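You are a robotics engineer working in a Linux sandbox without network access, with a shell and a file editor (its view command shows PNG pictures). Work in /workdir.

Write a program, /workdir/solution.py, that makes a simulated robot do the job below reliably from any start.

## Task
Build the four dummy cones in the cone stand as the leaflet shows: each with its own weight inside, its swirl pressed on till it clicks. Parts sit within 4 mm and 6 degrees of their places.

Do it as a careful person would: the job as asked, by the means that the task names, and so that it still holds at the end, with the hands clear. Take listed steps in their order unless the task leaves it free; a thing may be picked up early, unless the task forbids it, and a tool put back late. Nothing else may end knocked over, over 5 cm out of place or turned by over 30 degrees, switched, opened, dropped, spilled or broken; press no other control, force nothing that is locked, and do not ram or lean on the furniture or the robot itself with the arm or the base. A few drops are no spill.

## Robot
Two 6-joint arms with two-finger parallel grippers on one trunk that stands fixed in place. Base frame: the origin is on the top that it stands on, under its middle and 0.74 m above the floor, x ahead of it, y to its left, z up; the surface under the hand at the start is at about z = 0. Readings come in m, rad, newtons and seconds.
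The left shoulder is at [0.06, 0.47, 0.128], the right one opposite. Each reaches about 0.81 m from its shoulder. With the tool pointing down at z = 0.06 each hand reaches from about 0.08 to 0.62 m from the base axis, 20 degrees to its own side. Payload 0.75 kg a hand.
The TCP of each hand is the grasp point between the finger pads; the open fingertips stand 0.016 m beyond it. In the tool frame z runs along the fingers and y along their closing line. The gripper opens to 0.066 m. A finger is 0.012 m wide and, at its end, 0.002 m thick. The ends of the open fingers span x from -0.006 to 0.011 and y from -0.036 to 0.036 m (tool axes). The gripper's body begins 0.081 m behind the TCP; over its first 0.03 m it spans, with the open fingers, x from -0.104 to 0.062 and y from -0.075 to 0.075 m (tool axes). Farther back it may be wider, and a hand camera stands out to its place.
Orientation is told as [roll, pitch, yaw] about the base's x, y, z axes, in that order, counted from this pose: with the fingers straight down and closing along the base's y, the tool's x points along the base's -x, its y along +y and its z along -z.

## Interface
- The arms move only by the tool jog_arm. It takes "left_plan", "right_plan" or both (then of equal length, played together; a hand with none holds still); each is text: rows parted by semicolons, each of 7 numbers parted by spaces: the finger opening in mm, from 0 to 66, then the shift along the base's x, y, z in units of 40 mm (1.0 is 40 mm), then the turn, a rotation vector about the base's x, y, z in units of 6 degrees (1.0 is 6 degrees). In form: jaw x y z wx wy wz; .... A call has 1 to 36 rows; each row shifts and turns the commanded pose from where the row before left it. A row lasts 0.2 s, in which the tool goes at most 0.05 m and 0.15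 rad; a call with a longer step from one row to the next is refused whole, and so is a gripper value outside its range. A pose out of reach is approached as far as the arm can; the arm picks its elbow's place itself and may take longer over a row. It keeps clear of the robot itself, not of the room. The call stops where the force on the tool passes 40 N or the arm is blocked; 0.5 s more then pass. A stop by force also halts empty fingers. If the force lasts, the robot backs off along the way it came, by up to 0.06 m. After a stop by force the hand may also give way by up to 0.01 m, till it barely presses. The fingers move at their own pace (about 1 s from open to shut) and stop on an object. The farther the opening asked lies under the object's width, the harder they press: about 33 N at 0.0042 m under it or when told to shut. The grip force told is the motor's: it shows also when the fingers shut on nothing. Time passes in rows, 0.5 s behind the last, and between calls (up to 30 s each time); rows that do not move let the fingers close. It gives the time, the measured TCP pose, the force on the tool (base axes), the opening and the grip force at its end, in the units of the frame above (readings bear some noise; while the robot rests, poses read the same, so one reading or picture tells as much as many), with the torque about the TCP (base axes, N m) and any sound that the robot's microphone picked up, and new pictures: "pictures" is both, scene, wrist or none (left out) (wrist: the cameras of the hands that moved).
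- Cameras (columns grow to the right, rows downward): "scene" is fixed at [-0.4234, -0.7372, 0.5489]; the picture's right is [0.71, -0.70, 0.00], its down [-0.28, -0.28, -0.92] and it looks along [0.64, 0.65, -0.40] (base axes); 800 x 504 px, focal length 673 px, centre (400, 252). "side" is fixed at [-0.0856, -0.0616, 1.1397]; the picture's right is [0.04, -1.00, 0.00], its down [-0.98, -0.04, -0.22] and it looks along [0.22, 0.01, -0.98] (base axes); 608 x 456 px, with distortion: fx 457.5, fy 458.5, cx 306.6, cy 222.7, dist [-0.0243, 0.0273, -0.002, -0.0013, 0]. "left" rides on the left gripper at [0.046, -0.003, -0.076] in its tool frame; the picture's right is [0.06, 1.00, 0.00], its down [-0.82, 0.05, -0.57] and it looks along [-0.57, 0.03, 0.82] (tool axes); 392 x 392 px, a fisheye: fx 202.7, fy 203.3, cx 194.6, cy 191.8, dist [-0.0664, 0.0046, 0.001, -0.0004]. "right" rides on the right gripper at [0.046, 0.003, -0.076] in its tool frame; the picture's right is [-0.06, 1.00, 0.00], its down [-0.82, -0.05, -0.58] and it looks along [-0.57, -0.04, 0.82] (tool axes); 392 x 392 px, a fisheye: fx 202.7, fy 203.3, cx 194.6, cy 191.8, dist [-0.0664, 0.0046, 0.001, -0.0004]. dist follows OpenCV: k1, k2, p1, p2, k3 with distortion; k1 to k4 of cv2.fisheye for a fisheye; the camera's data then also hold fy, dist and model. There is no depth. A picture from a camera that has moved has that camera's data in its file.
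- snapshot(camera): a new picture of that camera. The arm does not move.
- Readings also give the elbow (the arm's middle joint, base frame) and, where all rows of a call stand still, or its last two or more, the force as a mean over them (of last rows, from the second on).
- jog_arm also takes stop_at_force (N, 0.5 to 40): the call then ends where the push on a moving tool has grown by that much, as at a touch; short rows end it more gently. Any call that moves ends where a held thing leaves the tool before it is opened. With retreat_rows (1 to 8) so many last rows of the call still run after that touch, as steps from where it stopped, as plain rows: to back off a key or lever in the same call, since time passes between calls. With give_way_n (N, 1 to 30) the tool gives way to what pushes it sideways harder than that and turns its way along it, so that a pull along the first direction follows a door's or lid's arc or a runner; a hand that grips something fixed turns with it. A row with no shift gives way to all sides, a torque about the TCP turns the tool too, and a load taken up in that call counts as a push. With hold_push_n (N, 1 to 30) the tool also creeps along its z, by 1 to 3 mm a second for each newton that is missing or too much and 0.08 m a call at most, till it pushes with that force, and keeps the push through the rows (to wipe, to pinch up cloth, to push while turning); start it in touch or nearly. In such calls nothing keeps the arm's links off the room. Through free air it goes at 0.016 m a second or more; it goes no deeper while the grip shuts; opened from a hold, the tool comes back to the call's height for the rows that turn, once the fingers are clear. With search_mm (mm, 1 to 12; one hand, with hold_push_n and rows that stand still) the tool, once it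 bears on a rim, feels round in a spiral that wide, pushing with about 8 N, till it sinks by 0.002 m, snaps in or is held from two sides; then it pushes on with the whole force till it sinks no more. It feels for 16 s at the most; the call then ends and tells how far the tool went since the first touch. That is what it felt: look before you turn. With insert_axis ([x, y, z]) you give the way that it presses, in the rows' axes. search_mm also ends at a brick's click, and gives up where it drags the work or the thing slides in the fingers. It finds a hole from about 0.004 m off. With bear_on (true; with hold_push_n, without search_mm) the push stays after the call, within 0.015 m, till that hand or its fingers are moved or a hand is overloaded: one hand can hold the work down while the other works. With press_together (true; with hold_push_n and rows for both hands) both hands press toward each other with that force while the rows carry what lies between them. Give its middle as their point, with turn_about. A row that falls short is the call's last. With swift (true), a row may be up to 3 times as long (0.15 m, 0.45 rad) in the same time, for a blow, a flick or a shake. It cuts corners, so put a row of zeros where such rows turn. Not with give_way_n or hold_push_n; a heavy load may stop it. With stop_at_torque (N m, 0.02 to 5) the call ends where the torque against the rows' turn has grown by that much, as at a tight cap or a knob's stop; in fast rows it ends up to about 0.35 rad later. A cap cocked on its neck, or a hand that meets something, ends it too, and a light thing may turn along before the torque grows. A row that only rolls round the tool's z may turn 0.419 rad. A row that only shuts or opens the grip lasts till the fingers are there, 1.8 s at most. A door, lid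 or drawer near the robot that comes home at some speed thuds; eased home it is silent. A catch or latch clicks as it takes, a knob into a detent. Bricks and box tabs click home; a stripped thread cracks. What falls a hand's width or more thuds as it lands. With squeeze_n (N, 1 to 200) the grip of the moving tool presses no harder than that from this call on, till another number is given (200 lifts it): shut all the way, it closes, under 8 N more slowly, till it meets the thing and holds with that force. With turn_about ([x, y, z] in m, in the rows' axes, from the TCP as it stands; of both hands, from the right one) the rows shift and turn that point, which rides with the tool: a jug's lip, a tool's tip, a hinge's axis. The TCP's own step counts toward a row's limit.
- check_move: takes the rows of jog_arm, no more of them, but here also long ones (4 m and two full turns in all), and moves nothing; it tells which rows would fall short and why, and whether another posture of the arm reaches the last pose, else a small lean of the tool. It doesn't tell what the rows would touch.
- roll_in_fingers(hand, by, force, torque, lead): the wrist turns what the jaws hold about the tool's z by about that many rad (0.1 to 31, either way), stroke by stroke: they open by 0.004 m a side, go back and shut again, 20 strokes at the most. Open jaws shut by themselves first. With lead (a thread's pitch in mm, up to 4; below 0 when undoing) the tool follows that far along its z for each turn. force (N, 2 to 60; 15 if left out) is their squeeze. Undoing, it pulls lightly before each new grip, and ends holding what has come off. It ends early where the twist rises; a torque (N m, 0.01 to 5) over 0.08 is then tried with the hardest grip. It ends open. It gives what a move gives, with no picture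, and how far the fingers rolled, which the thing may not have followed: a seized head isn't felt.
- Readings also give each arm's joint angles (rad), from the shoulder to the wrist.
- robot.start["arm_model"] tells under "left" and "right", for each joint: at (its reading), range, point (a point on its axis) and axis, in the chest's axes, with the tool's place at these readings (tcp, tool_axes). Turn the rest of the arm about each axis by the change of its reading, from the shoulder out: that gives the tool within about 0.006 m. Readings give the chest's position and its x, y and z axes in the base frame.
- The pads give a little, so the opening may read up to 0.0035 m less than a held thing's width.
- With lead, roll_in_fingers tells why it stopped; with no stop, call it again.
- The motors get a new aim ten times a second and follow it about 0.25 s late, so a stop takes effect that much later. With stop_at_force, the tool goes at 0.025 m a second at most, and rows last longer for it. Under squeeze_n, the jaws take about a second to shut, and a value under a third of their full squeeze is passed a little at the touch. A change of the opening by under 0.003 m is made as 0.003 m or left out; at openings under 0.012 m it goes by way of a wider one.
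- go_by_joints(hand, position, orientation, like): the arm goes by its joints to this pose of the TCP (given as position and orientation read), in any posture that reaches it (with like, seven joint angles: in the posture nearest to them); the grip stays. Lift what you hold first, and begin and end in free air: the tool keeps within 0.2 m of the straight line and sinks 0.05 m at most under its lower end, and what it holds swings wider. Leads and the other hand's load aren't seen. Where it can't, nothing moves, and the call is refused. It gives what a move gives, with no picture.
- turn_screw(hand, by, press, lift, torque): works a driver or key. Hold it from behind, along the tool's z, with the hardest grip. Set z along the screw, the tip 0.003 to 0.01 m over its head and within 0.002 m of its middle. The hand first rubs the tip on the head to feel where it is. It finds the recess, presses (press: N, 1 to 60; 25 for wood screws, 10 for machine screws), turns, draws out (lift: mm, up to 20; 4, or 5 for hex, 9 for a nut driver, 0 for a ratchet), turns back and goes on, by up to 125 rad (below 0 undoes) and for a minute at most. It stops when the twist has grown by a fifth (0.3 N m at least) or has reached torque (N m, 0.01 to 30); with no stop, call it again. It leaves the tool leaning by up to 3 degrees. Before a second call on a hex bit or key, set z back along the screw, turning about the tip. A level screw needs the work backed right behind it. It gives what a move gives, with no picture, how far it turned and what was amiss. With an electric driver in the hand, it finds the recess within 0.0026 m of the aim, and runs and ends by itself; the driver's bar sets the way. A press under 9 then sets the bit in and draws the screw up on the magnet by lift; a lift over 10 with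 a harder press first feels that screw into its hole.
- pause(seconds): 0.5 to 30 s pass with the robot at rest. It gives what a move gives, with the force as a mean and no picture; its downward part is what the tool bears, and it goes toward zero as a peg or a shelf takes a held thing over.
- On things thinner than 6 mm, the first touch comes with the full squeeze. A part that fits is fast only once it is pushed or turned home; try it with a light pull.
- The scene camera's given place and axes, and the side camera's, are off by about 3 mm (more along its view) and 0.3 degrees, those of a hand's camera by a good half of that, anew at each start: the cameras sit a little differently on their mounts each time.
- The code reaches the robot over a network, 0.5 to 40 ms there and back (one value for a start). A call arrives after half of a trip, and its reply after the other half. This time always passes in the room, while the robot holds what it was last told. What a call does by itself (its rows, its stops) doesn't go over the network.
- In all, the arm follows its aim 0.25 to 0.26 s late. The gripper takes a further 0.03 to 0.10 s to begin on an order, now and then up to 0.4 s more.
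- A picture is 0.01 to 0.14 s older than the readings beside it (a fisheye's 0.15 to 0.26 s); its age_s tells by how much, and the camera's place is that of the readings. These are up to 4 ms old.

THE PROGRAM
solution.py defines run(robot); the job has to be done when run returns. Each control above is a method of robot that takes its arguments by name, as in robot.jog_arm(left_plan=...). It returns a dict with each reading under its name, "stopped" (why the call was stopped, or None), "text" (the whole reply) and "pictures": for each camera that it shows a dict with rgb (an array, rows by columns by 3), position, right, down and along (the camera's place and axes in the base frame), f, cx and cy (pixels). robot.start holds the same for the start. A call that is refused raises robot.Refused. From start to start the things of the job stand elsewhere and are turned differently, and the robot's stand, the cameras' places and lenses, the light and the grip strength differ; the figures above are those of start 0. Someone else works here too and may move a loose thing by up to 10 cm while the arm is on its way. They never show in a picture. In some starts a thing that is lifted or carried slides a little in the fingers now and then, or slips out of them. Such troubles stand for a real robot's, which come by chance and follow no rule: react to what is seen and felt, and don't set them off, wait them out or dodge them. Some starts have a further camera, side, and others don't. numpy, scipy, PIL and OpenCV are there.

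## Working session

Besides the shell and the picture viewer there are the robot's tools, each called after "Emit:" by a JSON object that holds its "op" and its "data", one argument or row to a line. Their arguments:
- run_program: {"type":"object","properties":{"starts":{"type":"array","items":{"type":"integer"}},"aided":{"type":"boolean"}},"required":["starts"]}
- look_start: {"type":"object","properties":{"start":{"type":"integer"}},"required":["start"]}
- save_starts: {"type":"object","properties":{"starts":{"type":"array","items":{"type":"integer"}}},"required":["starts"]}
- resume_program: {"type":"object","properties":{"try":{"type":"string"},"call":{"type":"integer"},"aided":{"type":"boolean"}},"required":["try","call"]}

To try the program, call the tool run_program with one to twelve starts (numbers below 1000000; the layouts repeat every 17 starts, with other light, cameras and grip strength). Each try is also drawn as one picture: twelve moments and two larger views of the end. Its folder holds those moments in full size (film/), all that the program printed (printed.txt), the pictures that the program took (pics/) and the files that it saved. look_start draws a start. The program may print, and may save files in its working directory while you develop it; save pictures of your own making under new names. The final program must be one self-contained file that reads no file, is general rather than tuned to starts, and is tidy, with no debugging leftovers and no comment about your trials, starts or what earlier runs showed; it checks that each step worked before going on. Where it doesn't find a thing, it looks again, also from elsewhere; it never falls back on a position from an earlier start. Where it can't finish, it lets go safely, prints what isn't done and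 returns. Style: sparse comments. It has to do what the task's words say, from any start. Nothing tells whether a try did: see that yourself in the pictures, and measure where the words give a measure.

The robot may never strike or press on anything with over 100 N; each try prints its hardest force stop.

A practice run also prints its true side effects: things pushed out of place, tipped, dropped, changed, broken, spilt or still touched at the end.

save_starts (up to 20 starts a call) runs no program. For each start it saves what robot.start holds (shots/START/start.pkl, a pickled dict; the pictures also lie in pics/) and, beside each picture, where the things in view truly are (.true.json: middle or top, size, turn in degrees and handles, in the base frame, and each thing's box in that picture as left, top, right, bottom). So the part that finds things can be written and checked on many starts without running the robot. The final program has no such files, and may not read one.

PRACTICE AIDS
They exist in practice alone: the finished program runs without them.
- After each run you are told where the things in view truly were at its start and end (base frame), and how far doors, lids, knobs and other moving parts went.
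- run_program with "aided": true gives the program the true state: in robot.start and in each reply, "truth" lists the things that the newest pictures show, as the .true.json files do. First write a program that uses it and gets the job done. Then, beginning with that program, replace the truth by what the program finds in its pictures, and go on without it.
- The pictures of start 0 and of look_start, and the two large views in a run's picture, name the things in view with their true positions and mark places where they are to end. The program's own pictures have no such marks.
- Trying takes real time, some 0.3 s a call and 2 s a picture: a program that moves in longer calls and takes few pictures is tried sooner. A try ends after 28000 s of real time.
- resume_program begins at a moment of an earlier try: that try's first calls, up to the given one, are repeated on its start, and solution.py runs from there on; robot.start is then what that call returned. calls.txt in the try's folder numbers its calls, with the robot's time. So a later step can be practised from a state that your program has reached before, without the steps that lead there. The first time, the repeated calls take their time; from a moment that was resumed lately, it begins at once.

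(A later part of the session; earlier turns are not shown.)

```bash
cd /workdir; cat src/dd_hunt.py; sed -n 66,176p src/d_world.py
```

```text
class Hunt:
    """Gathers from many pictures where a lost part lies, and how."""

    HEIGHTS = (.009, .022, .036, .05, .066, .085, .1, .118)

    def __init__(self, world, name, last_seen):
        self.world, self.name = world, name
        xs = np.arange(-.5, STAND_TO_WALL, .006) + world.fixture("stand")[0, 3]
        z, x, y = np.meshgrid(self.HEIGHTS, xs, np.arange(*BENCH[:, 1], .006), indexing="ij")
        self.points = np.stack([x, y, z], -1).reshape(-1, y.shape[-1], 3)
        free = (world.distance(self.points) > .002) & on_bench(self.points * (0, 1, 0), .04)
        if name in ("black", "steel", "blue"):
            free &= world.robot_distance(self.points) > .005 + self.points[..., 2]
        self.votes = np.where(free, -2 * self.points[..., 2], -99)
        self.remoteness = 0 if last_seen is None else np.linalg.norm(self.points - last_seen, axis=-1)
        self.evidence = {}

    def steel_signs(self, picture, rays):
        """Steel mirrors the grey around it: it shows as streaks on the bench, or as a change."""
        if picture.fisheye:
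            grain = np.linalg.norm(picture.grain(), axis=-1)
            odd, bare = (grain > .5) & (rays[..., 2] < -.35), grain < .2
            odd &= cv2.erode(picture.clear * (picture.light > -.8), np.ones((7, 7))) > 0
            track = np.array([picture.at_height(rays[odd], z) for z in (0, .018, .04, .08)])
            odd[odd] = (self.world.distance(track).min(0) > .011) & on_bench(track[0])
        else:
            odd = cv2.morphologyEx(np.uint8(picture.changed), cv2.MORPH_CLOSE, np.ones((3, 3))) > 0
            bare = .3 * (picture.bare & ~odd)
            for pocket in self.world.pockets():
                odd[odd] = ~Part("steel", pocket).covers(picture.eye, rays[odd], grow=.004)
        return odd & (picture.chroma < .2) & (picture.light > -.8), bare

    def weigh(self, picture):
        """Per pixel: 1 where it may show the part, -1 where it plainly does not, else 0."""
        world, rays = self.world, picture.rays @ picture.pose[:3, :3].T
        mask = picture.coloured(self.name)
        bare = picture.bare & ~mask
        if self.name == "steel":
            mask, bare = self.steel_signs(picture, rays)
        elif self.name == "cone":
            mask = world.colour_mask(picture, "cone") > 0
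        rays = rays[mask]
        known = np.zeros(len(rays), bool)
        for part in world.parts:
            if part.name == self.name or self.name not in ("blue", "green", "pink"):
                known |= part.covers(picture.eye, rays, grow=.004)
        marks = list(carried(world.fixture("stand"), SWATCHES))
        if self.name == "black":
            marks += [carried(pocket, UP * (RACK_TOP - RACK_FLOOR)) for pocket in world.pockets()]
        for mark in marks:
            known |= np.linalg.norm(picture.at_height(rays, mark[2]) - mark, axis=1) < .012
        mask[mask] = ~known
        mask = cv2.morphologyEx(mask.astype(np.uint8), cv2.MORPH_OPEN, np.ones((3, 3)))
        return (mask - np.float32(bare)) * picture.clear

    def add(self, picture):
        evidence = self.evidence[picture] = self.weigh(picture)
        votes = picture.sample(cv2.blur(evidence, (5, 5)), picture.project(self.points))
        hits, size = tuple(np.argwhere(votes > 0)[:30000].T), .025 if self.name in WEIGHTS else .055
        if len(hits[0]):
            ring = circle((0, 0, 0), size, 8)[:, :3] @ picture.pose[:3, :3].T
            around = picture.sample(evidence, picture.project(self.points[hits][:, None] + ring))
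            votes[hits] *= np.clip(2 - 4 * (around > 0).mean(1), 0, 1)  # too large for the part
        self.votes += votes * ~self.world.screened(picture.eye, self.points)

    def lead(self):
        """The likeliest place, if there is any."""
        rank = (self.votes > .7) * self.votes / (.15 + self.remoteness)
        best = np.unravel_index(rank.argmax(), rank.shape)
        _note('lead', self.name, self.points[best] * 1e3, self.votes[best])  # DEV
        return self.points[best] if rank[best] > 0 else None

    def examine(self, pictures, point):
        """Takes in new pictures; if they are close views of a point, they may give the part."""
        for picture in pictures:
            self.add(picture)
        if point is None:
            return None
        part = pictures and self.in_a_seat(pictures)
        if pictures and not part and self.name in WEIGHTS:
            part = self.best_fit(self.lying_poses(point, pictures), pictures)
        for _ in range(3):
            lead = self.lead()
            if part or lead is None or np.linalg.norm((lead - point)[:2]) > .08:
                break
            part = pictures and self.best_fit(self.outlined_poses(lead, pictures), pictures)
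            self.votes[np.linalg.norm(self.points - lead, axis=-1) < .03] -= 3
        return part

    def in_a_seat(self, pictures):
        """The part, if it has dropped into a hole of the stand or back into the rack."""
        world, part = self.world, Part(self.name, pose())
        seats = [(world.seat(part.kind, slot), "stand", slot) for slot in range(4)]
        if part.kind == "weight":
            seats += [(pocket, "rack", None) for pocket in world.pockets()]
        for seat, part.place, part.slot in seats:
            if all(p.kind != part.kind or apart(p.pose, seat) > .015 for p in world.parts):
                part.pose = seat
                share, count = world.fit(pictures, part, np.diag([.001] * 3 + [.01] * 3),
                                         reaches=(3, 2, 2))
                error, part.pose = twist_between(seat, part.pose), seat
                _note('seat', part.place, part.slot, round(share, 2), count, error[:3] * 1e3, round(world.filled(pictures, part), 2))  # DEV
                if (share > .58 and count > 40 and np.linalg.norm(error[:3]) < .004
                        and world.filled(pictures, part) > .4):
                    return part

    def lying_poses(self, point, pictures):
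        """Poses near the point in which a weight would lie along streaks of its colour."""
        (centres, axes), scores = self.world.rod_rests(point), 0
        for picture in pictures:
            own = picture.chroma < .16 if self.name == "steel" else picture.coloured(self.name)
            own = cv2.GaussianBlur(np.float32(own * picture.clear), (0, 0), 2)
            grain = picture.grain() * own[..., None] ** 2
            course = unit(picture.project(centres + .01 * axes) - picture.project(centres))
            for along in np.linspace(-.048, .048, 7):
                points = centres + along * axes
                streaks = picture.sample(grain, picture.project(points)) @ (1, 1j)
                match = np.maximum((streaks * (course @ (1, -1j)) ** 2).real, 0) ** 3
                match[self.world.screened(picture.eye, points)] = 0
                scores += match if abs(along) < .04 else -2 * match
        for _ in range(6):
            best = np.unravel_index(scores.argmax(), scores.shape)
            swing = unit(np.cross(UP, axes[best])) * np.arccos(axes[best][2])
            yield from (pose(centres[best] + UP * rise, swing) for rise in (-.002, .002))
            scores[np.linalg.norm(centres - centres[best], axis=-1) < .008] = -9

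    def outlined_poses(self, point, pictures):
        """Poses near the point in which the part's silhouettes cover the evidence."""
        part, views = Part(self.name, pose()), []
        for picture, evidence in self.evidence.items():
            if picture in pictures or not picture.fisheye:
                rows, columns, rays = picture.around(point, .085, 3000)
                votes = evidence[rows, columns]
                there = picture.at_height(rays, point[2])
                keep = (votes != 0) & ~self.world.screened(picture.eye, there) | (votes > 0)
                views.append((picture.eye, rays[keep], votes[keep] / max(len(rays), 1500)))
        moves, starts, half = np.diag([.002] * 3 + [.05] * 3), [], UP * part.height / 2
        for slant, yaw in [(0, 0), (np.pi, 0), *product((1., 1.7), np.arange(6) * np.pi / 3)]:
            part.pose = pose(point, UP * yaw) @ pose(turn=(0, slant, 0)) @ pose(-half)
            starts.append((climb(part, views, moves, (5, 2)), part.pose))
        for _, part.pose in sorted(starts, key=lambda start: -start[0])[:5]:
            climb(part, views, moves, (2, 1, .5))
            yield part.pose @ pose(half)

    def best_fit(self, middles, pictures):
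        """The part, if it can be fitted to the pictures from one of these poses of its middle."""
        world, part, fits = self.world, Part(self.name, pose(), "astray"), []
        for middle, slide in product(middles, (0, -.005, .005)):
            part.pose = middle @ pose(UP * (slide - part.height / 2))
            share, count = world.fit(pictures, part, np.diag([.004] * 3 + [.1] * 3))
            if share > (.62 if self.name in ("black", "steel") else .5) and world.bears(part):
                filled = world.filled(pictures, part)
                if count > 40 and share * filled > .42:
                    fits.append((share * count * filled ** 2, part.pose))
                    fits[-1] += (share, count, filled),  # DEV
        if not fits:
            return None
        part.pose = max(fits, key=lambda fit: fit[0])[1]
        _note('locate', self.name, part.middle * 1e3, 'lean', round(np.degrees(lean(part.pose))), 'share %.2f n %d fill %.2f' % max(fits, key=lambda fit: fit[0])[2])  # DEV
        if part.kind == "weight" and lean(part.pose) > np.pi / 2:
            part.pose = part.pose @ pose(UP * part.height, (np.pi, 0, 0))
        if part.upright and part.gap < .004 and part.kind != "weight":
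            part.pose, part.place, part.doubt = pose(part.middle * (1, 1, 0)), "bench", .004
        return part
            keep &= ~self.hidden(picture.eye, edges[:, :3], part)
        if not len(edges) or not keep.any():
            return np.zeros((0, 8))
        points, pixels, normals = edges[keep, :3], pixels[keep], normals[keep]
        outward = np.sign(((pixels - picture.project(part.middle)) * normals).sum(1))
        change = (outward * outline[keep])[:, None] * self.contrast(picture.eye, points, part)
        found, strength = picture.find_edges(pixels, normals, reach, change)
        error = ((found - pixels) * normals).sum(1)
        return np.c_[points, picture.slopes(points, normals), error, strength]

    def fit(self, pictures, part, spread, pivot=None, prior=None, reaches=(5, 3, 2, 2)):
        """Fits the part to its edges; the columns of spread are the prior's one-sigma twists.

        Gives the share of the visible edges that were found, and how many those are.
        """
        pivot = pose(UP * (part.height / 2 if pivot is None else pivot))
        prior = (part.pose if prior is None else prior) @ pivot
        stiffness = np.linalg.inv(spread @ spread.T)
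        for reach in reaches:
            matches = np.vstack([self.match(picture, part, reach) for picture in pictures])
            if len(matches) < 8:
                return 0., 0
            points, slopes, (error, strength) = matches[:, :3], matches[:, 3:6], matches[:, 6:].T
            centre = (part.pose @ pivot)[:3, 3]
            J = np.hstack([slopes, np.cross(points - centre, slopes)])
            drift, step = twist_between(prior, part.pose @ pivot), np.zeros(6)
            for _ in range(4):
                weight = strength / (1 + ((error - J @ step) * 3 / reach) ** 2) * (2 / reach) ** 2
                step = np.linalg.solve(J.T @ (J * weight[:, None]) + stiffness,
                                       J.T @ (weight * error) - stiffness @ drift)
            part.pose = nudged(part.pose, step, centre)
        good = (strength > 0) & (abs(error - J @ step) < (1.6 if part.kind == "swirl" else 1))
        return good.mean(), good.sum()

    def adjust(self, arm, picture, start, fixtures, reaches, anchors=None):
        """One iterated Kalman update from the fixtures' edges.

        Anchors are rough pixels of the stand's edges to begin from. Gives the new state, its
        covariance, and for each fixture the share and number of edges that were found.
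        """
        own, joints = self.blocks[arm], arm.joints(arm.reading)
        state, information = start.copy(), np.linalg.inv(self.covariance)
        owner = np.concatenate([[name] * len(edges) for name, edges in fixtures.items()])

        def camera(errors):
            return arm.true_pose(arm.reading, errors, joints) @ arm.mount

        picture.pose = camera(state[own])
        by_errors = np.array([twist_between(picture.pose, camera(state[own] + 1e-4 * e)) / 1e-4
                              for e in np.eye(len(ARM_SPREAD))]).T
        for reach in ([] if anchors is None else [None] * 3) + list(reaches):
            edges = np.vstack([carried_edges(self.fixture(name, state), model)
                               for name, model in fixtures.items()])
            points, (pixels, normals) = edges[:, :3], picture.trace(edges)
            visible = ((picture.sample(picture.clear, pixels) > 0)
                       & (unit(picture.eye - points)[:, 2] > .2) & ~self.hidden(picture.eye, points))
            if reach is None:
                found, strength = pixels.copy(), .01 * (owner == "stand")
                found[owner == "stand"] = anchors
            else:
                found, strength = picture.find_edges(pixels, normals, reach)
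                strength = strength * visible * min(1, (2 / reach) ** 2)
            error, slopes = ((found - pixels) * normals).sum(1), picture.slopes(points, normals)
            J = np.zeros((len(points), len(state)))
            J[:, own] = -np.hstack([slopes, np.cross(points - picture.eye, slopes)]) @ by_errors
            for name in fixtures:
                lever = points - self.fixture(name, state)[:3, 3]
                J[:, self.blocks[name]] = (np.c_[slopes[:, :2], np.cross(lever, slopes)[:, 2]]
                                           * (owner == name)[:, None])
            step = np.zeros(len(state))
            for power in 1, 1, 2, 2:
                weight = strength / (1 + ((error - J @ step) * 2.5 / (reach or 999)) ** 2) ** power
                normal = J.T @ (J * weight[:, None]) + information
                step = np.linalg.solve(normal, J.T @ (weight * error) - information @ (state - start))
            state = state + step
            picture.pose = camera(state[own])
        good = (strength > 0) & (abs(error - J @ step) < .8)
        match = {name: (good[owner == name].sum() / max(visible[owner == name].sum(), 1),
                        good[owner == name].sum()) for name in fixtures}
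        return state, np.linalg.inv(normal), match

    def accept(self, state, covariance):
        for part in self.parts:
            if part.place in self.fixtures:
                part.pose = (self.fixture(part.place, state) @ inverse(self.fixture(part.place))
                             @ part.pose)
        self.state, self.covariance = state, covariance
        for arm in self.arms:
            arm.errors = state[self.blocks[arm]]

    def lock_on(self, arm, picture):
        """Searches the whole picture for the stand."""
        rough, results = picture.pose, []
        for guess in picture.stand_guesses():
            picture.pose, start = rough, self.state.copy()
            if "stand" not in self.fixtures:
                start[self.blocks["stand"]] = guess
            anchors = picture.project(carried(flat_pose(*guess), STAND_EDGES[:, :3]))
            results.append(self.adjust(arm, picture, start, {**self.fixtures, "stand": STAND_EDGES},
                                       (6, 5, 4, 3, 3, 2, 2), anchors))
            if results[-1][2]["stand"][0] > .75:
                break
        state, covariance, match = max(results, key=lambda result: np.prod(result[2]["stand"]))
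        _note('lock', arm.side, fmt(match))  # DEV
        if match["stand"][0] > .6 and match["stand"][1] > 80:
            self.accept(state, covariance)
            self.fixtures["stand"], arm.calibrated = STAND_EDGES, True

    def find_rack(self, pictures):
        """Takes the rack as found once the pictures show all four weights in it."""
        for guess in peaks(sum(picture.rack_scores() for picture in pictures), 5):
```

```bash
cd /workdir; cat src/a_geometry.py src/c_arm.py
```

```text
"""Builds the four dummy cones in their stand: cones, then weights, then swirls."""
from collections import Counter, namedtuple
from itertools import product

import cv2
import numpy as np
from scipy.optimize import linear_sum_assignment

# The leaflet's build, from the stand's 30 g end to its 160 g end.
WEIGHTS = ("black", "blue", "brass", "steel")
SWIRLS = ("cream", "pink", "green", "brown")

# Parts are bodies of revolution: rows of (radius, height) in metres.
PROFILES = {
    "cone": np.array([[.0161, .001], [.0198, .046], [.0268, .0538], [.0273, .075]]),
    "weight": np.array([[.0088, .0005], [.0088, .0792]]),
    "brass": np.array([[.0088, .0005], [.0088, .018], [.005, .0185], [.005, .0612],
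                       [.0088, .0617], [.0088, .0792]]),
    "swirl": np.array([[.0215, 0], [.0225, .0076], [.0266, .0077], [.027, .022],
                       [.0243, .034], [.0174, .047], [.001, .07]]),
}
CONE_HEIGHT, MOUTH_RADIUS = .076, .0233
STAND_TOP, HOLE_RADIUS, STAND_TO_WALL = .0405, .0194, .385
HOLES = (.12, .04, -.04, -.12)
RACK_TOP, RACK_FLOOR = .0187, .004
POCKETS = (.09, .03, -.03, -.09)
BOXES = {"stand": [((-.056, -.167, -1), (.035, .167, STAND_TOP)),
                   ((-.056, -.187, -1), (.035, .187, .005))],
         "rack": [((-.019, -.109, -1), (.019, .109, RACK_TOP)),
                  ((-.012, -.13, -1), (.012, .13, .005))]}
LEAFLET_HALF, LEAFLET_SLOPE = .21, np.array([.15, 0, .263])
BENCH = np.array([[-.14, -.66], [.72, .66]])
MAST_BASE = np.array([[.052, -.01], [.052, .045]])
MAST_FOOT, MAST_AXIS = (.02, 0, 0), (-.305, 0, .952)

# Hue range in degrees and strength range of the log chroma, with the bench as grey.
COLOURS = {
    "cone": (45, 67, .27, 9), "brass": (67, 88, .40, 9), "blue": (-155, -105, .25, 9),
    "cream": (56, 88, .125, .30), "pink": (-40, 6, .20, 9), "green": (95, 135, .20, 9),
    "brown": (12, 45, .16, 9),
}
# Typical redness and yellowness of the parts, in the units of Picture.tone.
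TINTS = {"cone": (0, 58, 97), "cream": (0, 16, 41), "pink": (0, 74, 23), "green": (0, -22, 44),
         "brown": (0, 28, 27)}
UP = np.array([0., 0., 1.])


class Setback(Exception):
    """A step did not work out and may be tried again."""


def unit(v):
    return v / (np.linalg.norm(v, axis=-1, keepdims=True) + 1e-12)


def rotation(vector):
    return cv2.Rodrigues(np.array(vector, float))[0]


def pose(position=(0, 0, 0), turn=(0, 0, 0)):
    T = np.eye(4)
    T[:3, :3], T[:3, 3] = rotation(turn), position
    return T


def flat_pose(x, y, yaw):
    return pose((x, y, 0), UP * yaw)


def inverse(T):
    return np.linalg.inv(T)


def carried(T, points):
    return np.asarray(points) @ T[:3, :3].T + T[:3, 3]


def nudged(T, twist, pivot=None):
    """T shifted by twist[:3] and turned by twist[3:] about the pivot, in base axes."""
    pivot = T[:3, 3] if pivot is None else pivot
    move = pose(turn=twist[3:])
    move[:3, 3] = pivot + twist[:3] - move[:3, :3] @ pivot
    return move @ T


def twist_between(A, B):
    return np.r_[B[:3, 3] - A[:3, 3], cv2.Rodrigues(B[:3, :3] @ A[:3, :3].T)[0].ravel()]


def raised(T, height):
    return pose(UP * height) @ T


def lean(T):
    return np.arccos(np.clip(T[2, 2], -1, 1))


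def apart(A, B):
    return np.linalg.norm(A[:2, 3] - B[:2, 3])


def on_bench(points, margin=0.):
    return ((points[..., :2] > BENCH[0] + margin) & (points[..., :2] < BENCH[1] - margin)).all(-1)


# Edge models are arrays of rows (point, tangent) that run anticlockwise seen from above.
def circle(centre, radius, count):
    angle = (np.arange(count) + .5) * 2 * np.pi / count
    out = np.stack([np.cos(angle), np.sin(angle), 0 * angle], 1)
    return np.hstack([np.array(centre) + radius * out, out[:, [1, 0, 2]] * (-1, 1, 1)])


def line(a, b, count, margin=0.):
    a, b = np.array(a, float), np.array(b, float)
    share = margin + (1 - 2 * margin) * (np.arange(count) + .5) / count
    return np.hstack([a + share[:, None] * (b - a), np.tile(unit(b - a), (count, 1))])


def rectangle(x0, x1, y0, y1, z, counts, margin=0.):
    corners = [(x0, y0, z), (x1, y0, z), (x1, y1, z), (x0, y1, z)]
    return np.vstack([line(corners[i], corners[(i + 1) % 4], counts[i % 2], margin)
                      for i in range(4)])


def carried_edges(T, edges):
    return np.hstack([carried(T, edges[:, :3]), edges[:, 3:] @ T[:3, :3].T])


def box_distance(points, low, high):
    beyond = np.maximum(np.array(low) - points, points - np.array(high))
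    return np.linalg.norm(np.maximum(beyond, 0), axis=-1) + np.minimum(beyond.max(-1), 0)


def rays_hit(profile, eye, rays, limit=99., grow=0.):
    """Which rays, given in the body's frame, meet it within limit times their length."""
    r0, r1 = profile[:-1, :1] + grow, profile[1:, :1] + grow
    z0, z1 = profile[:-1, 1:], profile[1:, 1:]
    dz = np.where(abs(rays[:, 2]) < 1e-9, 1e-9, rays[:, 2])
    ta, tb = (z0 - eye[2]) / dz, (z1 - eye[2]) / dz
    near, far = np.maximum(np.minimum(ta, tb), 0), np.minimum(np.maximum(ta, tb), limit)
    slope = (r1 - r0) / (z1 - z0)
    radius, spread = r0 + slope * (eye[2] - z0), slope * dz
    a = rays[:, 0] ** 2 + rays[:, 1] ** 2 - spread ** 2
    b = rays[:, :2] @ eye[:2] - radius * spread
    c = eye[:2] @ eye[:2] - radius ** 2
    inside = False
    for t in near, far, np.clip(-b / np.maximum(a, 1e-12), near, far):
        inside = inside | ((a * t + 2 * b) * t + c < 0)
    return (inside & (near < far)).any(0)


SWATCHES = [np.array([-.0423, y + .0229, STAND_TOP]) for y in HOLES]
STAND_EDGES = np.vstack(
    [rectangle(-.0554, .0346, -.166, .166, STAND_TOP, (8, 30)),
     line((-.0311, -.155, STAND_TOP), (-.0311, .155, STAND_TOP), 20)]
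    + [circle((0, y, STAND_TOP), HOLE_RADIUS, 20) for y in HOLES]
    + [rectangle(x - .0067, x + .0067, y - .0067, y + .0067, z, (3, 3), .15)
       for x, y, z in SWATCHES])
RACK_EDGES = rectangle(-.0182, .0182, -.1079, .1079, RACK_TOP, (5, 20), .05)


def finger_section(opening, z):
    """Corners of both fingers' cross-sections at a height of the tool frame."""
    back = min(.0174 - z, .06)
    xs = (-.0012 - .171 * back, .009 + .2 * back)
    ys = (opening / 2, opening / 2 + .0025 + .48 * back)
    return np.array([[(x, side * y, z) for x in xs for y in ys] for side in (1, -1)])


def finger_edges(opening):
    y = opening / 2
    edges = np.vstack([line((-.0124, y, -.048), (-.0012, y, .0174), 16, .04),
                       line((-.0012, y, .0174), (.0085, y, .0174), 8, .15),
                       line((.0095, y, .016), (.022, y, -.024), 14, .08)])
    return np.vstack([edges, edges * (1, -1, 1, -1, 1, -1)])


class Part:
    """A cone, weight or swirl; its pose has the origin at its foot and z along its axis.

    Its place is "bench" (standing), "rack", "stand", "hand" or "astray" (anywhere else).
    """

    def __init__(self, name, T, place="bench"):
        self.name, self.pose, self.place = name, T, place
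        self.kind = "weight" if name in WEIGHTS else "swirl" if name in SWIRLS else "cone"
        self.profile = PROFILES.get(name, PROFILES[self.kind])
        self.radius, self.height = self.profile.max(0)
        self.slot, self.home = None, False
        self.doubt, self.seen_in = 1., None
        self.failed_grips = []

    @property
    def middle(self):
        return carried(self.pose, UP * self.height / 2)

    @property
    def upright(self):
        return lean(self.pose) < .15

    @property
    def frame(self):
        return pose(self.pose[:3, 3]) if self.upright else self.pose

    @property
    def gap(self):
        """How far its lowest point is above the bench."""
        return self.pose[2, 3] - self.resting(lean(self.pose))[2, 3]

    @property
    def axis(self):
        return carried(self.pose, np.outer(np.linspace(0, self.height, 9), UP))

    def resting(self, slant):
        """The pose in which it leans by slant and just touches the bench near the origin."""
        sine, cosine = np.sin(slant), np.cos(slant)
        lowest = min(0, (self.profile @ (-abs(sine), cosine)).min())
        return pose((-sine * self.height / 2, 0, -lowest), (0, slant, 0))

    def covers(self, eye, rays, limit=99., grow=0.):
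        R = self.pose[:3, :3]
        return rays_hit(self.profile, (eye - self.pose[:3, 3]) @ R, rays @ R, limit, grow)

    def distance(self, points):
        local = (points - self.pose[:3, 3]) @ self.pose[:3, :3]
        z = local[..., 2]
        radial = np.hypot(local[..., 0], local[..., 1]) - np.interp(z, *self.profile.T[::-1])
        axial = np.maximum(-z, z - self.height)
        return (np.hypot(np.maximum(radial, 0), np.maximum(axial, 0))
                + np.minimum(np.maximum(radial, axial), 0))

    def edges(self, eye):
        """The edges seen from the eye, and which of them belong to the outline."""
        eye = carried(inverse(self.pose), eye)
        count = 20 if self.kind == "weight" else 40
        pieces = [circle(UP * z, r, count) for r, z in self.profile if r > .003]
        bearing, distance = np.arctan2(eye[1], eye[0]), np.hypot(*eye[:2]) + 1e-9
        for (r0, z0), (r1, z1) in zip(self.profile[:-1], self.profile[1:]):
            cosine = (r0 + (r1 - r0) / (z1 - z0) * (eye[2] - z0)) / distance
            if abs(cosine) < .98 and z1 - z0 > .005:
                for angle in bearing + np.arccos(cosine) * np.array([1, -1]):
                    out = np.array([np.cos(angle), np.sin(angle), 0])
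                    pieces.append(line(out * r0 + UP * z0, out * r1 + UP * z1,
                                       int(3 + (z1 - z0) / .008)))
        edges = np.vstack(pieces)
        edges = edges[~rays_hit(self.profile, eye, edges[:, :3] - eye, grow=-1e-4)]
        outline = len(edges)
        if eye[2] > self.height + .01 and self.kind == "cone":
            edges = np.vstack([edges, circle(UP * .0753, MOUTH_RADIUS, count)])
        if eye[2] > self.height + .01 and self.kind == "weight":
            top = circle(UP * self.height, self.radius - .0004, count)
            edges = np.vstack([edges, top[top[:, :2] @ eye[:2] > 0]])
        return carried_edges(self.pose, edges), np.arange(len(edges)) < outline


FINGERS_DOWN = np.diag([-1., 1., -1., 1.])
WIDE_OPEN = .066
# Per joint: how far it trails its aim when it moves (rad), and how stiff it is (N m / rad).
SLACK = np.array([.0015, .007, .004, .0007, .003, .0015])
SLACK_PER_METRE = np.array([0, .027, 0, 0, 0, 0])
STIFFNESS = np.array([150., 450., 450., 40., 100., 40.])
# Prior spread of an arm's errors: joint zeros, sag, base, flange, and the rest at one posture.
ARM_SPREAD = np.r_[.015, .02, .02, .035, .035, .035, .02, .02,
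                   [.002] * 3, [.003] * 3, [.001] * 3, [.004] * 3, [.0005] * 3, [.002] * 3]


class Arm:
    """One arm: its readings, its calibration and its moves, which are given as true poses."""

    def __init__(self, robot, side):
        self.robot, self.side = robot, side
        model = robot.start["arm_model"][side]
        points = np.array(model["point"] + [model["tcp"]]) + robot.start["chest position"]
        self.shoulder = points[1]
        self.outward = np.sign(self.shoulder[1])
        self.upper, self.fore, self.hand = np.linalg.norm(np.diff(points[[1, 3, 5, 7]], axis=0),
                                                          axis=1)
        self.errors = np.zeros(len(ARM_SPREAD))
        self.calibrated = False
        self.mount, self.mount_match = None, -1.
        self.lead = np.zeros(6)
        self.load = np.zeros(6)
        self.jaw = WIDE_OPEN
        self.held = self.hold = self.texture = None
        self.parked = self.clicked = False
        self.read(robot.start)
        self.aim = self.reading

    def read(self, reply):
        self.reply = reply
        roll, pitch, yaw = reply[self.side + "_orientation"]
        self.reading = (pose(reply[self.side + "_position"], UP * yaw) @ pose(turn=(0, pitch, 0))
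                        @ pose(turn=(roll, 0, 0)) @ FINGERS_DOWN)
        self.opening = reply[self.side + "_grip_width"]
        self.force = np.array(reply[self.side + "_wrist_force"])
        self.clicked |= any(sound in str(reply.get("heard")) for sound in ("snap", "click"))
        if self.held:
            self.held.pose = self.tool @ self.hold

    @property
    def tool(self):
        return self.true_pose(self.reading)

    def off(self, T):
        return np.linalg.norm(self.tool[:3, 3] - T[:3, 3])

    def wrist(self, T):
        return T[..., :3, 3] - self.hand * T[..., :3, 2]

    def stretch(self, T):
        return np.linalg.norm(self.wrist(T) - self.shoulder, axis=-1)

    def bearing(self, point):
        return np.arctan2(point[..., 1] - self.shoulder[1], point[..., 0] - self.shoulder[0])

    def across(self, T):
        return unit(np.cross(UP, self.wrist(T) - self.shoulder))

    def forearm(self, T):
        out = unit(self.wrist(T) - self.shoulder)
        length = np.clip(self.stretch(T), .05, self.upper + self.fore - .002)[..., None]
        cosine = (self.fore ** 2 - self.upper ** 2 + length ** 2) / (2 * length * self.fore)
        return out * cosine - np.cross(out, self.across(T)) * np.sqrt(1 - cosine ** 2)

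    def bend(self, T):
        """The fingers' direction along the forearm, and square to it on the lower side."""
        forearm, fingers = self.forearm(T), T[..., :3, 2]
        return (fingers * forearm).sum(-1), (fingers * np.cross(self.across(T), forearm)).sum(-1)

    def roll(self, T):
        """The angle of the last joint."""
        hinge = np.cross(self.forearm(T), T[..., :3, 2])
        return np.arctan2((hinge * T[..., :3, 0]).sum(-1), (hinge * T[..., :3, 1]).sum(-1))

    def polar(self, T):
        """A tool pose as bearing, radius, height, two leans and the roll."""
        bearing = self.bearing(T[:3, 3])
        R = rotation(-UP * bearing) @ (T @ FINGERS_DOWN)[:3, :3]
        swing = unit(np.cross(UP, R[:, 2])) * lean(R)
        spun = rotation(-swing) @ R
        return np.r_[bearing, np.linalg.norm(T[:2, 3] - self.shoulder[:2]), T[2, 3], swing[:2],
                     np.arctan2(spun[1, 0], spun[0, 0])]

    def from_polar(self, values):
        bearing, radius, height, sideways, outward, roll = values
        return (pose(self.shoulder * (1, 1, 0), UP * bearing)
                @ pose((radius, 0, height), (sideways, outward, 0))
                @ pose(turn=UP * roll) @ FINGERS_DOWN)

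    def within_reach(self, T):
        """The pose with the fingers leaning outward or inward as far as is needed to reach it."""
        across = np.cross(unit((T[:3, 3] - self.shoulder) * (1, 1, 0)), UP)
        for _ in range(80):
            along, below = self.bend(T)
            outward = self.stretch(T) > REACH + .002 or along < -.53
            if not outward and below > .15:
                break
            T = nudged(T, np.r_[0, 0, 0, across * (.01 if outward else -.01)])
        return T

    def joints(self, T):
        """The six joints' axes and a point on each, for a tool pose."""
        wrist, across, forearm, fingers = self.wrist(T), self.across(T), self.forearm(T), T[:3, 2]
        elbow = wrist - self.fore * forearm
        return (np.array([UP, across, across, forearm, unit(np.cross(forearm, fingers)), fingers]),
                np.array([self.shoulder, self.shoulder, elbow, wrist, wrist, wrist]))

    def jacobian(self, T):
        axes, points = self.joints(T)
        return np.hstack([np.cross(axes, T[:3, 3] - points), axes]).T

    def true_pose(self, reading, errors=None, joints=None):
        errors = self.errors if errors is None else errors
        axes, points = joints or self.joints(reading)
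        offsets = errors[:6].copy()
        offsets[1:3] += errors[6:8] * np.linalg.norm((points[3] - points[1:3])[:, :2], axis=1)
        T = reading @ pose(errors[14:17], errors[17:20])
        for axis, point, offset in zip(axes[::-1], points[::-1], offsets[::-1]):
            T = nudged(T, np.concatenate([(0, 0, 0), axis * offset]), point)
        return nudged(nudged(T, errors[8:14], self.shoulder), errors[20:26])

    def reading_for(self, T):
        reading = T
        for _ in range(3):
            reading = nudged(reading, twist_between(self.true_pose(reading), T))
        return reading

    def plan_text(self, twists):
        rows = [np.r_[self.jaw * 1000, t[:3] / .04, np.degrees(t[3:]) / 6] for t in twists]
        return {self.side + "_plan": ";".join(" ".join("%.5f" % v for v in row) for row in rows)}

    def jog(self, twists, picture=False, **options):
        rows = []
        for twist in twists:
            count = int(max(np.linalg.norm(twist[:3]) / .049, np.linalg.norm(twist[3:]) / .147)) + 1
            rows += [twist / count] * count
        rows += [np.zeros(6)] * (2 if picture else 0)
        while rows:
            batch, rows = rows[:36], rows[36:]
            if picture and not rows:
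                options["pictures"] = "wrist"
            self.read(self.robot.jog_arm(**self.plan_text(batch), **options))
            if self.reply["stopped"] or "out of reach" in self.reply["text"]:
                self.aim, self.lead, self.load = self.reading, np.zeros(6), np.zeros(6)
                return False
        return True

    def move(self, path, touching=False, push=0., **options):
        """Follows true poses, leading each joint by its slack and by the give under a push.

        The move also makes up for the error at its start, but in touch not for that in height.
        """
        last = raised(self.reading, touching * (self.aim[2, 3] - self.reading[2, 3]))
        twists = []
        for T in path:
            aim = self.reading_for(T)
            twist, J = twist_between(last, aim), self.jacobian(aim)
            slack, load = SLACK + SLACK_PER_METRE * self.polar(aim)[1], J[2] * -push / STIFFNESS
            turns = np.linalg.solve(J, twist) + load - self.load
            lead = np.clip(self.lead + slack * (turns / .0018) ** 3, -slack, slack)
            twists.append(twist + J @ (lead - self.lead + load - self.load))
            last, self.lead, self.load = aim, lead, load
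        self.aim = last
        return self.jog(twists, **options)

    def straight(self, target, step=.02, touching=False):
        start = self.true_pose(self.aim if touching else self.reading)
        twist = twist_between(start, target)
        count = int(max(np.linalg.norm(twist[:3]) / step, np.linalg.norm(twist[3:]) / .08)) + 1
        return [nudged(start, twist * (i + 1) / count) for i in range(count)]

    def go(self, target, step=.02, touching=False, **options):
        return self.move(self.straight(target, step, touching), touching, **options)

    def settle(self, target, tolerance=.001, tip=0., tries=10):
        """Corrects the pose till the point tip metres below the tool is within tolerance."""
        for attempt in range(tries + 1):
            error = twist_between(self.tool, target)
            off = error[:3] + np.cross(error[3:], -UP * tip)
            _note('settle', attempt, off * 1e3, np.degrees(error[3:]))  # DEV
            if (np.linalg.norm(off * (1, 1, .6)) < tolerance * (1 + attempt / 8)
                    and np.linalg.norm(error[3:5]) < .015):
                return
            if attempt == tries or self.force[2] > 13 or np.linalg.norm(self.force) > 22:
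                break
            if not self.go(target):
                raise Setback("the %s arm was stopped" % self.side)
        if np.linalg.norm(off) > .004:
            raise Setback("the %s arm does not get to its place" % self.side)

    def lift(self, height, **options):
        steps = np.linspace(0, height, int(height / .008) + 2)[1:]
        return self.move([self.within_reach(raised(self.tool, h)) for h in steps], **options)

    def grips(self):
        return bool(self.held) and self.opening > 1.3 * self.held.radius

    def set_jaw(self, opening, **options):
        self.jaw = min(opening, WIDE_OPEN)
        return self.jog([np.zeros(6)] * 2, **options)

    def picture(self):
        """The hand camera's picture for the latest readings, posed as calibrated so far."""
        pictures = self.reply.get("pictures") or {}
        if self.side not in pictures:
            pictures = self.robot.snapshot(camera=self.side)["pictures"]
        self.reply = {**self.reply, "pictures": None}
        picture = Picture(pictures[self.side])
        picture.balance()
        if not self.calibrated and self.opening > .06:
            picture.pose = inverse(self.reading) @ picture.pose
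            edges = finger_edges(self.opening)
            inside = edges[:, :3] * (0, 1, 0) + (.004, 0, -.01)
            match = picture.align(edges, .003, (14, 8, 4, 2, 2), inside)
            if match > self.mount_match:
                self.mount, self.mount_match = picture.pose, match
        picture.pose = self.tool @ self.mount
        picture.hide_gripper(self.tool, self.opening)
        return picture
```

```bash
cd /workdir; cat src/b_picture.py; cat dev/build.sh; cat dev/x3.py
```

```text
SWEEP_CELL = .004
SWEEP_X, SWEEP_Y = (np.arange(low, high, SWEEP_CELL) for low, high in BENCH.T)
SWEEP_YAW = np.radians(np.arange(-30, 31, 2))


def peaks(scores, count):
    """The best (x, y, yaw) of a sweep."""
    scores, best = scores.copy(), []
    for _ in range(count):
        k, i, j = np.unravel_index(scores.argmax(), scores.shape)
        best.append(np.array([SWEEP_X[i], SWEEP_Y[j], SWEEP_YAW[k]]))
        scores[:, max(i - 3, 0):i + 4, max(j - 3, 0):j + 4] = 0
    return best


class Picture:
    """A camera picture with its pose, its colour classes and an edge finder."""

    lens_rays = {}

    def __init__(self, data):
        self.rgb = np.asarray(data["rgb"], np.float32)
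        self.size = self.rgb.shape[:2]
        self.focal = np.array([data["f"], data.get("fy", data["f"])])
        self.fisheye = data.get("model") == "fisheye"
        self.centre = np.array([data["cx"], data["cy"]]) + .3
        self.dist = np.r_[data.get("dist", ()), np.zeros(5)][:5]
        u, _, v = np.linalg.svd(np.array([data["right"], data["down"], data["along"]]).T)
        self.pose = pose(data["position"])
        self.pose[:3, :3] = u @ v
        lens = (self.size, *self.focal, *self.centre, *self.dist)
        if lens not in self.lens_rays:
            self.lens_rays[lens] = self.unproject()
        self.rays = self.lens_rays[lens]
        self.clear, self.changed = np.zeros(self.size, np.uint8), np.zeros(self.size, bool)
        if self.fisheye:
            cv2.circle(self.clear, tuple(map(int, self.centre)), int(.98 * self.focal[0]), 1, -1)
        else:
            self.clear[:] = 1

    @property
    def eye(self):
        return self.pose[:3, 3]

    def unproject(self):
        rows, columns = np.indices(self.size)
        pixels = np.stack([columns, rows], -1)
        guess = (pixels - self.centre) / self.focal
        for _ in range(6):
            if self.fisheye:
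                angle = np.linalg.norm(guess, axis=-1, keepdims=True)
                rays = np.concatenate([unit(guess) * np.sin(angle), np.cos(angle)], -1)
            else:
                rays = unit(np.concatenate([guess, np.ones((*self.size, 1))], -1))
            guess = guess + (pixels - self.through_lens(rays)) / self.focal
        return rays

    def through_lens(self, local):
        k = self.dist
        if self.fisheye:
            angle = np.arctan2(np.hypot(local[..., :1], local[..., 1:2]), local[..., 2:])
            bent = angle * np.polyval([k[3], k[2], k[1], k[0], 1], np.minimum(angle, 1.6) ** 2)
            return unit(local[..., :2]) * bent * self.focal + self.centre
        flat = np.clip(local[..., :2] / np.maximum(local[..., 2:], 1e-6), -2, 2)
        r2 = (flat ** 2).sum(-1, keepdims=True)
        skew = k[[3, 2]]
        gain = np.polyval([k[4], k[1], k[0], 1], r2) + 2 * (flat * skew).sum(-1, keepdims=True)
        return (flat * gain + r2 * skew) * self.focal + self.centre

    def project(self, points):
        return self.through_lens((points - self.eye) @ self.pose[:3, :3])

    def rays_at(self, rows, columns):
        return self.rays[rows, columns] @ self.pose[:3, :3].T

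    def at_height(self, rays, z):
        return self.eye + rays * (z - self.eye[2]) / np.minimum(rays[..., 2:], -1e-3)

    @staticmethod
    def sample(image, pixels):
        pixels = np.atleast_2d(pixels).astype(np.float32)
        grid = pixels if pixels.ndim == 3 else pixels[None]
        values = cv2.remap(image, grid, None, cv2.INTER_LINEAR)
        return values if pixels.ndim == 3 else values[0]

    def hide_gripper(self, tool, opening):
        sections = np.array([self.project(carried(tool, finger_section(opening, z)))
                             for z in np.linspace(.0174, -.07, 9)])
        covered = np.zeros(self.size, np.uint8)
        for lower, upper in zip(sections[:-1], sections[1:]):
            for corners in np.concatenate([lower, upper], 1):
                cv2.fillConvexPoly(covered, cv2.convexHull(corners.round().astype(np.int32)), 1)
        covered[self.rays @ (self.pose[:3, :3].T @ tool[:3, :3] @ (.26, 0, 1)) < 0] = 1
        self.clear[cv2.dilate(covered, np.ones((3, 3))) > 0] = 0

    def balance(self):
        """Takes the bench for grey and works out tones and hues from that."""
        soft = cv2.GaussianBlur(self.rgb, (0, 0), .8) + 8
        ground = self.at_height(self.rays[::4, ::4] @ self.pose[:3, :3].T, 0)[..., :2]
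        bench = ((ground > BENCH[0] + .1) & (ground < BENCH[1] - .2)).all(-1)
        samples = soft[::4, ::4]
        plain = ((self.clear[::4, ::4] > 0) & (samples.max(-1) < 1.3 * samples.min(-1))
                 & (samples.mean(-1) > 70))
        pool = next(samples[m] for m in (bench & plain, plain, plain | True) if m.sum() > 100)
        grey = np.median(pool / pool.mean(1, keepdims=True), 0) * np.median(pool.mean(1))
        r, g, b = np.moveaxis(self.rgb * (140 / grey), -1, 0)
        self.tone = np.stack([(r + g + b) / 3, 1.5 * (r - g), 1.5 * ((r + g) / 2 - b)], -1)
        r, g, b = np.moveaxis(np.log(soft / grey), -1, 0)
        self.light = (r + g + b) / 3
        self.hue, self.chroma = np.degrees(np.arctan2(g - b, r - g)), np.hypot(g - b, r - g)
        self.bare = (self.light > -.6) & (self.chroma < .11)

    def compare(self, earlier):
        """Marks where the brightness has changed since an earlier picture of this camera."""
        change = self.light - earlier.light
        self.changed = abs(change - np.median(change)) > .1

    def coloured(self, name):
        if name == "black":
            return (self.chroma < .16) & (self.light < -.6)
        if name == "steel":
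            return (self.chroma < .125) & (self.light >= -.6)
        hue0, hue1, low, high = COLOURS[name]
        return (self.hue > hue0) & (self.hue <= hue1) & (self.chroma > low) & (self.chroma < high)

    def trace(self, edges):
        """Pixels and unit normals of model edges."""
        pixels = self.project(edges[:, :3])
        along = unit(self.project(edges[:, :3] + 1e-4 * edges[:, 3:]) - pixels)
        return pixels, along[:, ::-1] * (-1, 1)

    def slopes(self, points, normals):
        """How many pixels a metre along each base axis moves the points along their normals."""
        shifted = self.project(points[:, None] + 1e-5 * np.eye(3))
        return ((shifted - self.project(points)[:, None]) * normals[:, None]).sum(-1) / 1e-5

    def find_edges(self, pixels, normals, reach, change=None):
        """The best edge within reach along each normal and its weight.

        Where change is not zero, the tone has to change that way along the normal.
        """
        steps = np.arange(-np.ceil(reach) - 1, np.ceil(reach) + 1.1, .5)
        track = pixels[:, None] + steps[:, None] * normals[:, None]
        aside = .7 * normals[:, None, ::-1] * (1, -1)
        tones = sum(self.sample(self.tone, track + k * aside) for k in (-1, 0, 1)) / 3
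        gradient = tones[:, 2:] - tones[:, :-2]
        strength = np.linalg.norm(gradient, axis=2)
        before, here, after = strength[:, :-2], strength[:, 1:-1], strength[:, 2:]
        clear = self.sample(self.clear, track) > 0
        peak = (here >= before) & (here > after) & (here > 4) & clear[:, :-4] & clear[:, 4:]
        if change is not None:
            peak &= (gradient[:, 1:-1] * change[:, None]).sum(-1) >= change.any(1)[:, None]
        steps = steps[2:-2]
        score = peak * np.sqrt(here) * np.exp(-.5 * (steps / reach) ** 2)
        best = np.arange(len(pixels)), score.argmax(1)
        a, b, c = before[best], here[best], after[best]
        offset = steps[best[1]] + .25 * (a - c) / np.minimum(a - 2 * b + c, -1e-6)
        weight = peak[best] * np.minimum(b / 20, 1)
        return pixels + np.where(peak[best], offset, 0)[:, None] * normals, weight

    def sweep(self, contrasts):
        """Scores all flat poses for a pattern of (image, point, fainter point, weight)."""
        grid = np.stack(np.meshgrid(SWEEP_X, SWEEP_Y, [0.], indexing="ij"), -1)[:, :, 0]
        pad, maps = int(.3 / SWEEP_CELL), {}

        def shifted(image, point):
            key = id(image), round(point[2], 4)
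            if key not in maps:
                pixels = self.project(grid + UP * point[2])
                view = np.where(self.sample(self.clear, pixels), self.sample(image, pixels), np.nan)
                maps[key] = np.pad(view, pad, constant_values=np.nan)
            i, j = np.round(point[:2] / SWEEP_CELL).astype(int) + pad
            return maps[key][i:i + len(SWEEP_X), j:j + len(SWEEP_Y)]

        scores = np.zeros((len(SWEEP_YAW), *grid.shape[:2]), np.float32)
        for score, yaw in zip(scores, SWEEP_YAW):
            R = rotation(UP * yaw)
            for image, strong, faint, weight in contrasts:
                step = np.clip(shifted(image, R @ strong) - shifted(image, R @ faint), -1, 1)
                score += weight * np.where(np.isnan(step), 0, step)
        return scores / sum(contrast[3] for contrast in contrasts)

    def stand_guesses(self):
        blue, gold = (cv2.blur(self.coloured(name).astype(np.float32), (5, 5))
                      for name in ("blue", "brass"))
        light = cv2.blur(self.light, (3, 3)) / .3
        contrasts = []
        for aside in np.array([(.017, 0, 0), (-.017, 0, 0), (0, .017, 0), (0, -.017, 0)]):
            contrasts += [(blue, SWATCHES[1], SWATCHES[1] + aside, 2),
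                          (gold, SWATCHES[2], SWATCHES[2] + aside, 2),
                          (light, SWATCHES[0] + .7 * aside, SWATCHES[0], 1)]
            contrasts += [(light, 1.6 * aside + (0, y, STAND_TOP),
                           .6 * aside + (0, y, STAND_TOP), .5) for y in HOLES]
        return peaks(self.sweep(contrasts), 3)

    def rack_scores(self):
        marked = ((self.coloured("blue") | self.coloured("brass"))
                  + .3 * self.coloured("black")).astype(np.float32)
        light = self.light / .15
        contrasts = []
        for side in 1, -1:
            contrasts += [(marked, (0, y, z), (side * .025, y + side * .025, z), 3)
                          for y in POCKETS for z in (.03, .08)]
            contrasts += [(light, (side * .013, y, RACK_TOP), (side * .025, y, RACK_TOP), 1)
                          for y in np.linspace(-.1, .1, 9)]
            contrasts += [(light, (side * .014, y, RACK_TOP), (side * .016, y * 1.12, RACK_TOP), 1)
                          for y in (.103, -.103)]
        return self.sweep(contrasts)

    def leaflet_scores(self):
        paper = np.minimum(self.light, .3) / .2 + np.clip(self.tone[..., 2], -15, 15) / 15
        contrasts = [(paper, (.006, y, 0), (-.008, y, 0), 1) for y in np.linspace(-.2, .2, 15)]
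        for side in 1, -1:
            for share in .05, .15, .3, .45, .6:
                rim = share * LEAFLET_SLOPE + (0, side * LEAFLET_HALF, 0)
                contrasts.append((paper, rim - (0, side * .004, 0), rim + (0, side * .01, 0), 1))
        for y in .135, 0, -.135:
            drawing = .22 * LEAFLET_SLOPE + (0, y, 0)
            contrasts.append((paper, drawing - .17 * LEAFLET_SLOPE, drawing, 1))
        return self.sweep(contrasts)

    def around(self, point, radius, count=1500):
        """Rows, columns and rays of about count pixels that look near a point."""
        towards = (point - self.eye) @ self.pose[:3, :3]
        angle = np.arctan(radius / np.linalg.norm(towards))
        step = max(1, int(angle * self.focal[0] * np.sqrt(np.pi / count) + .5))
        rows, columns = np.nonzero(self.rays[::step, ::step] @ unit(towards) > np.cos(angle))
        rows, columns = rows * step, columns * step
        return rows, columns, self.rays_at(rows, columns)

    def grain(self):
        """Per pixel, the streaks around it: their strength and twice their angle, as a vector."""
        def change(image):
            down, right = np.gradient(image)
            return right + 1j * down

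        slope = change(self.light)
        grain = .3 * slope ** 2 + 2 * change(slope) * change(slope.conj()).real
        grain /= -abs(grain) - .02 ** 2
        return cv2.GaussianBlur(np.dstack([grain.real, grain.imag]), (0, 0), 3)

    def detail(self):
        return cv2.GaussianBlur(self.light, (0, 0), .7) - cv2.GaussianBlur(self.light, (0, 0), 2.5)

    def texture(self, part):
        """Pixels well inside the part's outline, and the fine detail that they show."""
        rows, columns, rays = self.around(part.middle, .06, 6000)
        inside = part.covers(self.eye, rays, grow=-.003)
        inside &= cv2.erode(self.clear, np.ones((11, 11)))[rows, columns] > 0
        pixels = rows[inside], columns[inside]
        return pixels, self.detail()[pixels]

    def likeness(self, pixels, detail):
        _note('like', round(float(np.corrcoef(self.detail()[pixels], detail)[0, 1]), 2))  # DEV
        return np.corrcoef(self.detail()[pixels], detail)[0, 1] if len(detail) > 50 else 0.

    def align(self, edges, spread, reaches, dark=None):
        """Shifts the camera till the edges match; dark holds a point on each one's dark side."""
        points, start, change = edges[:, :3], self.eye.copy(), None
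        for reach in reaches:
            pixels, normals = self.trace(edges)
            if dark is not None:
                outward = np.sign(((pixels - self.project(dark)) * normals).sum(1))
                change = np.outer(outward, (.1, 0, 0))
            found, strength = self.find_edges(pixels, normals, reach, change)
            error, J = ((found - pixels) * normals).sum(1), -self.slopes(points, normals)
            step = np.zeros(3)
            for _ in range(5):
                weight = strength / (1 + ((error - J @ step) * 3 / reach) ** 2)
                step = np.linalg.solve(J.T @ (J * weight[:, None]) + np.eye(3) / spread ** 2,
                                       J.T @ (weight * error) - (self.eye - start) / spread ** 2)
            self.pose = pose(step) @ self.pose
        return np.mean((strength > 0) & (abs(error - J @ step) < 1))


def gathered(part, views):
    """The votes within the part's silhouettes; views are rows of (eye, rays, votes)."""
    return sum(votes[part.covers(eye, rays)].sum() for eye, rays, votes in views)


def climb(part, views, moves, scales=(4, 2, 1)):
    """Moves the part by the given twists till its silhouettes gather the most votes."""
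    best = gathered(part, views)
    for scale in scales:
        for move in [*moves, *-moves] * 2:
            for _ in range(8):
                before = part.pose
                part.pose = nudged(before, scale * move, part.middle)
                score = gathered(part, views)
                if score <= best:
                    part.pose = before
                    break
                best = score
    return best
#!/bin/bash
cd /workdir
if [ "$1" = final ]; then cat src/*.py | grep -v '# DEV$' > solution.py; else cat src/*.py $1 dev/harness.py > solution.py; fi
cat src/*.py dev/harness.py > dev/sol.py


def run(robot):
    rng = np.random.default_rng(int(abs(robot.start["pictures"]["scene"]["position"][0]) * 1e7))
    if NOSIDE(rng): del robot.start["pictures"]["side"]
    job = Job(robot); travel = job.travel; seen = set()
    victims = VICTIMS(rng); _note('NOTE victims', victims); n = [0, rng.integers(0, 4)]
    def dropping(arm, target):
        part = arm.held
        if part and part.name == 'cone' and id(part) not in seen: seen.add(id(part)); n[0] += 1
        if not part or part.name not in victims or (part.name == 'cone' and n[0] <= n[1]): return travel(arm, target)
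        victims.remove(part.name)
        path = job.planner.route(arm, arm.within_reach(target))
        cut = rng.integers(1, min(len(path), 12) + 1); text = arm.plan_text
        def opened(tw):
            d = text(tw); key = list(d)[0]; R = d[key].split(';')
            d[key] = ';'.join(r if i < cut - 1 else ' '.join(['%d' % min(66, arm.opening * 1e3 + 12)] + r.split()[1:]) for i, r in enumerate(R)); return d
        arm.plan_text = opened; arm.move(path[:cut + 1]); del arm.plan_text
        arm.set_jaw(0); _note('NOTE DROP', part.name, cut, len(path))
        raise Setback('dropped')
    job.travel = dropping
    job.build()
NOSIDE = lambda rng: rng.random() < .4
VICTIMS = lambda rng: list(WEIGHTS)
```

```bash
cd /workdir; cat dev/ed.py; grep -n "home" src/*.py; grep -l "not seen in its place" */*/notes.txt 2>/dev/null | head; ls; ls runs 2>/dev/null | tail -5
```

```text
def sub(p,*pairs):
    p='/workdir/src/'+p; s=open(p).read()
    for a,b in pairs:
        assert s.count(a)==1,(p,a,s.count(a))
        s=s.replace(a,b)
    open(p,'w').write(s)
def cut(p,a,b,new):
    p='/workdir/src/'+p; s=open(p).read(); i=s.index(a); j=s.index(b,i) if b else len(s)
    open(p,'w').write(s[:i]+new+s[j:])
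src/a_geometry.py:189:        self.slot, self.home = None, False
src/e_plan.py:6:# Height of a part's foot when it is home, and where it enters its seat.
src/f_job.py:163:                    part.home = (part.place == "stand" and part.kind != "swirl"
src/f_job.py:321:            part.home = kind != "swirl" or arm.clicked
src/f_job.py:322:            if not part.home:
src/f_job.py:326:    def press(arm, home):
src/f_job.py:331:            free = arm.go(home, .002, touching=True, push=push)
src/f_job.py:332:            _note('press', push, twist_between(home, arm.tool) * 1e3, arm.force, arm.clicked)  # DEV
src/f_job.py:333:            if not free or not -.005 < arm.tool[2, 3] - home[2, 3] < .006:
src/f_job.py:348:        return any(part.home and part.kind == kind for part in self.world.in_slot(slot))
src/f_job.py:368:                    if part.name == wanted(kind, slot) and not part.home]
runs/018_start44/notes.txt
dev
final_020.py
pics
runs
shots
solution.py
src
src_v1
src_v2
src_v3
start0
v
020_start59
020_start60
020_start61
020_start62
020_start63
```

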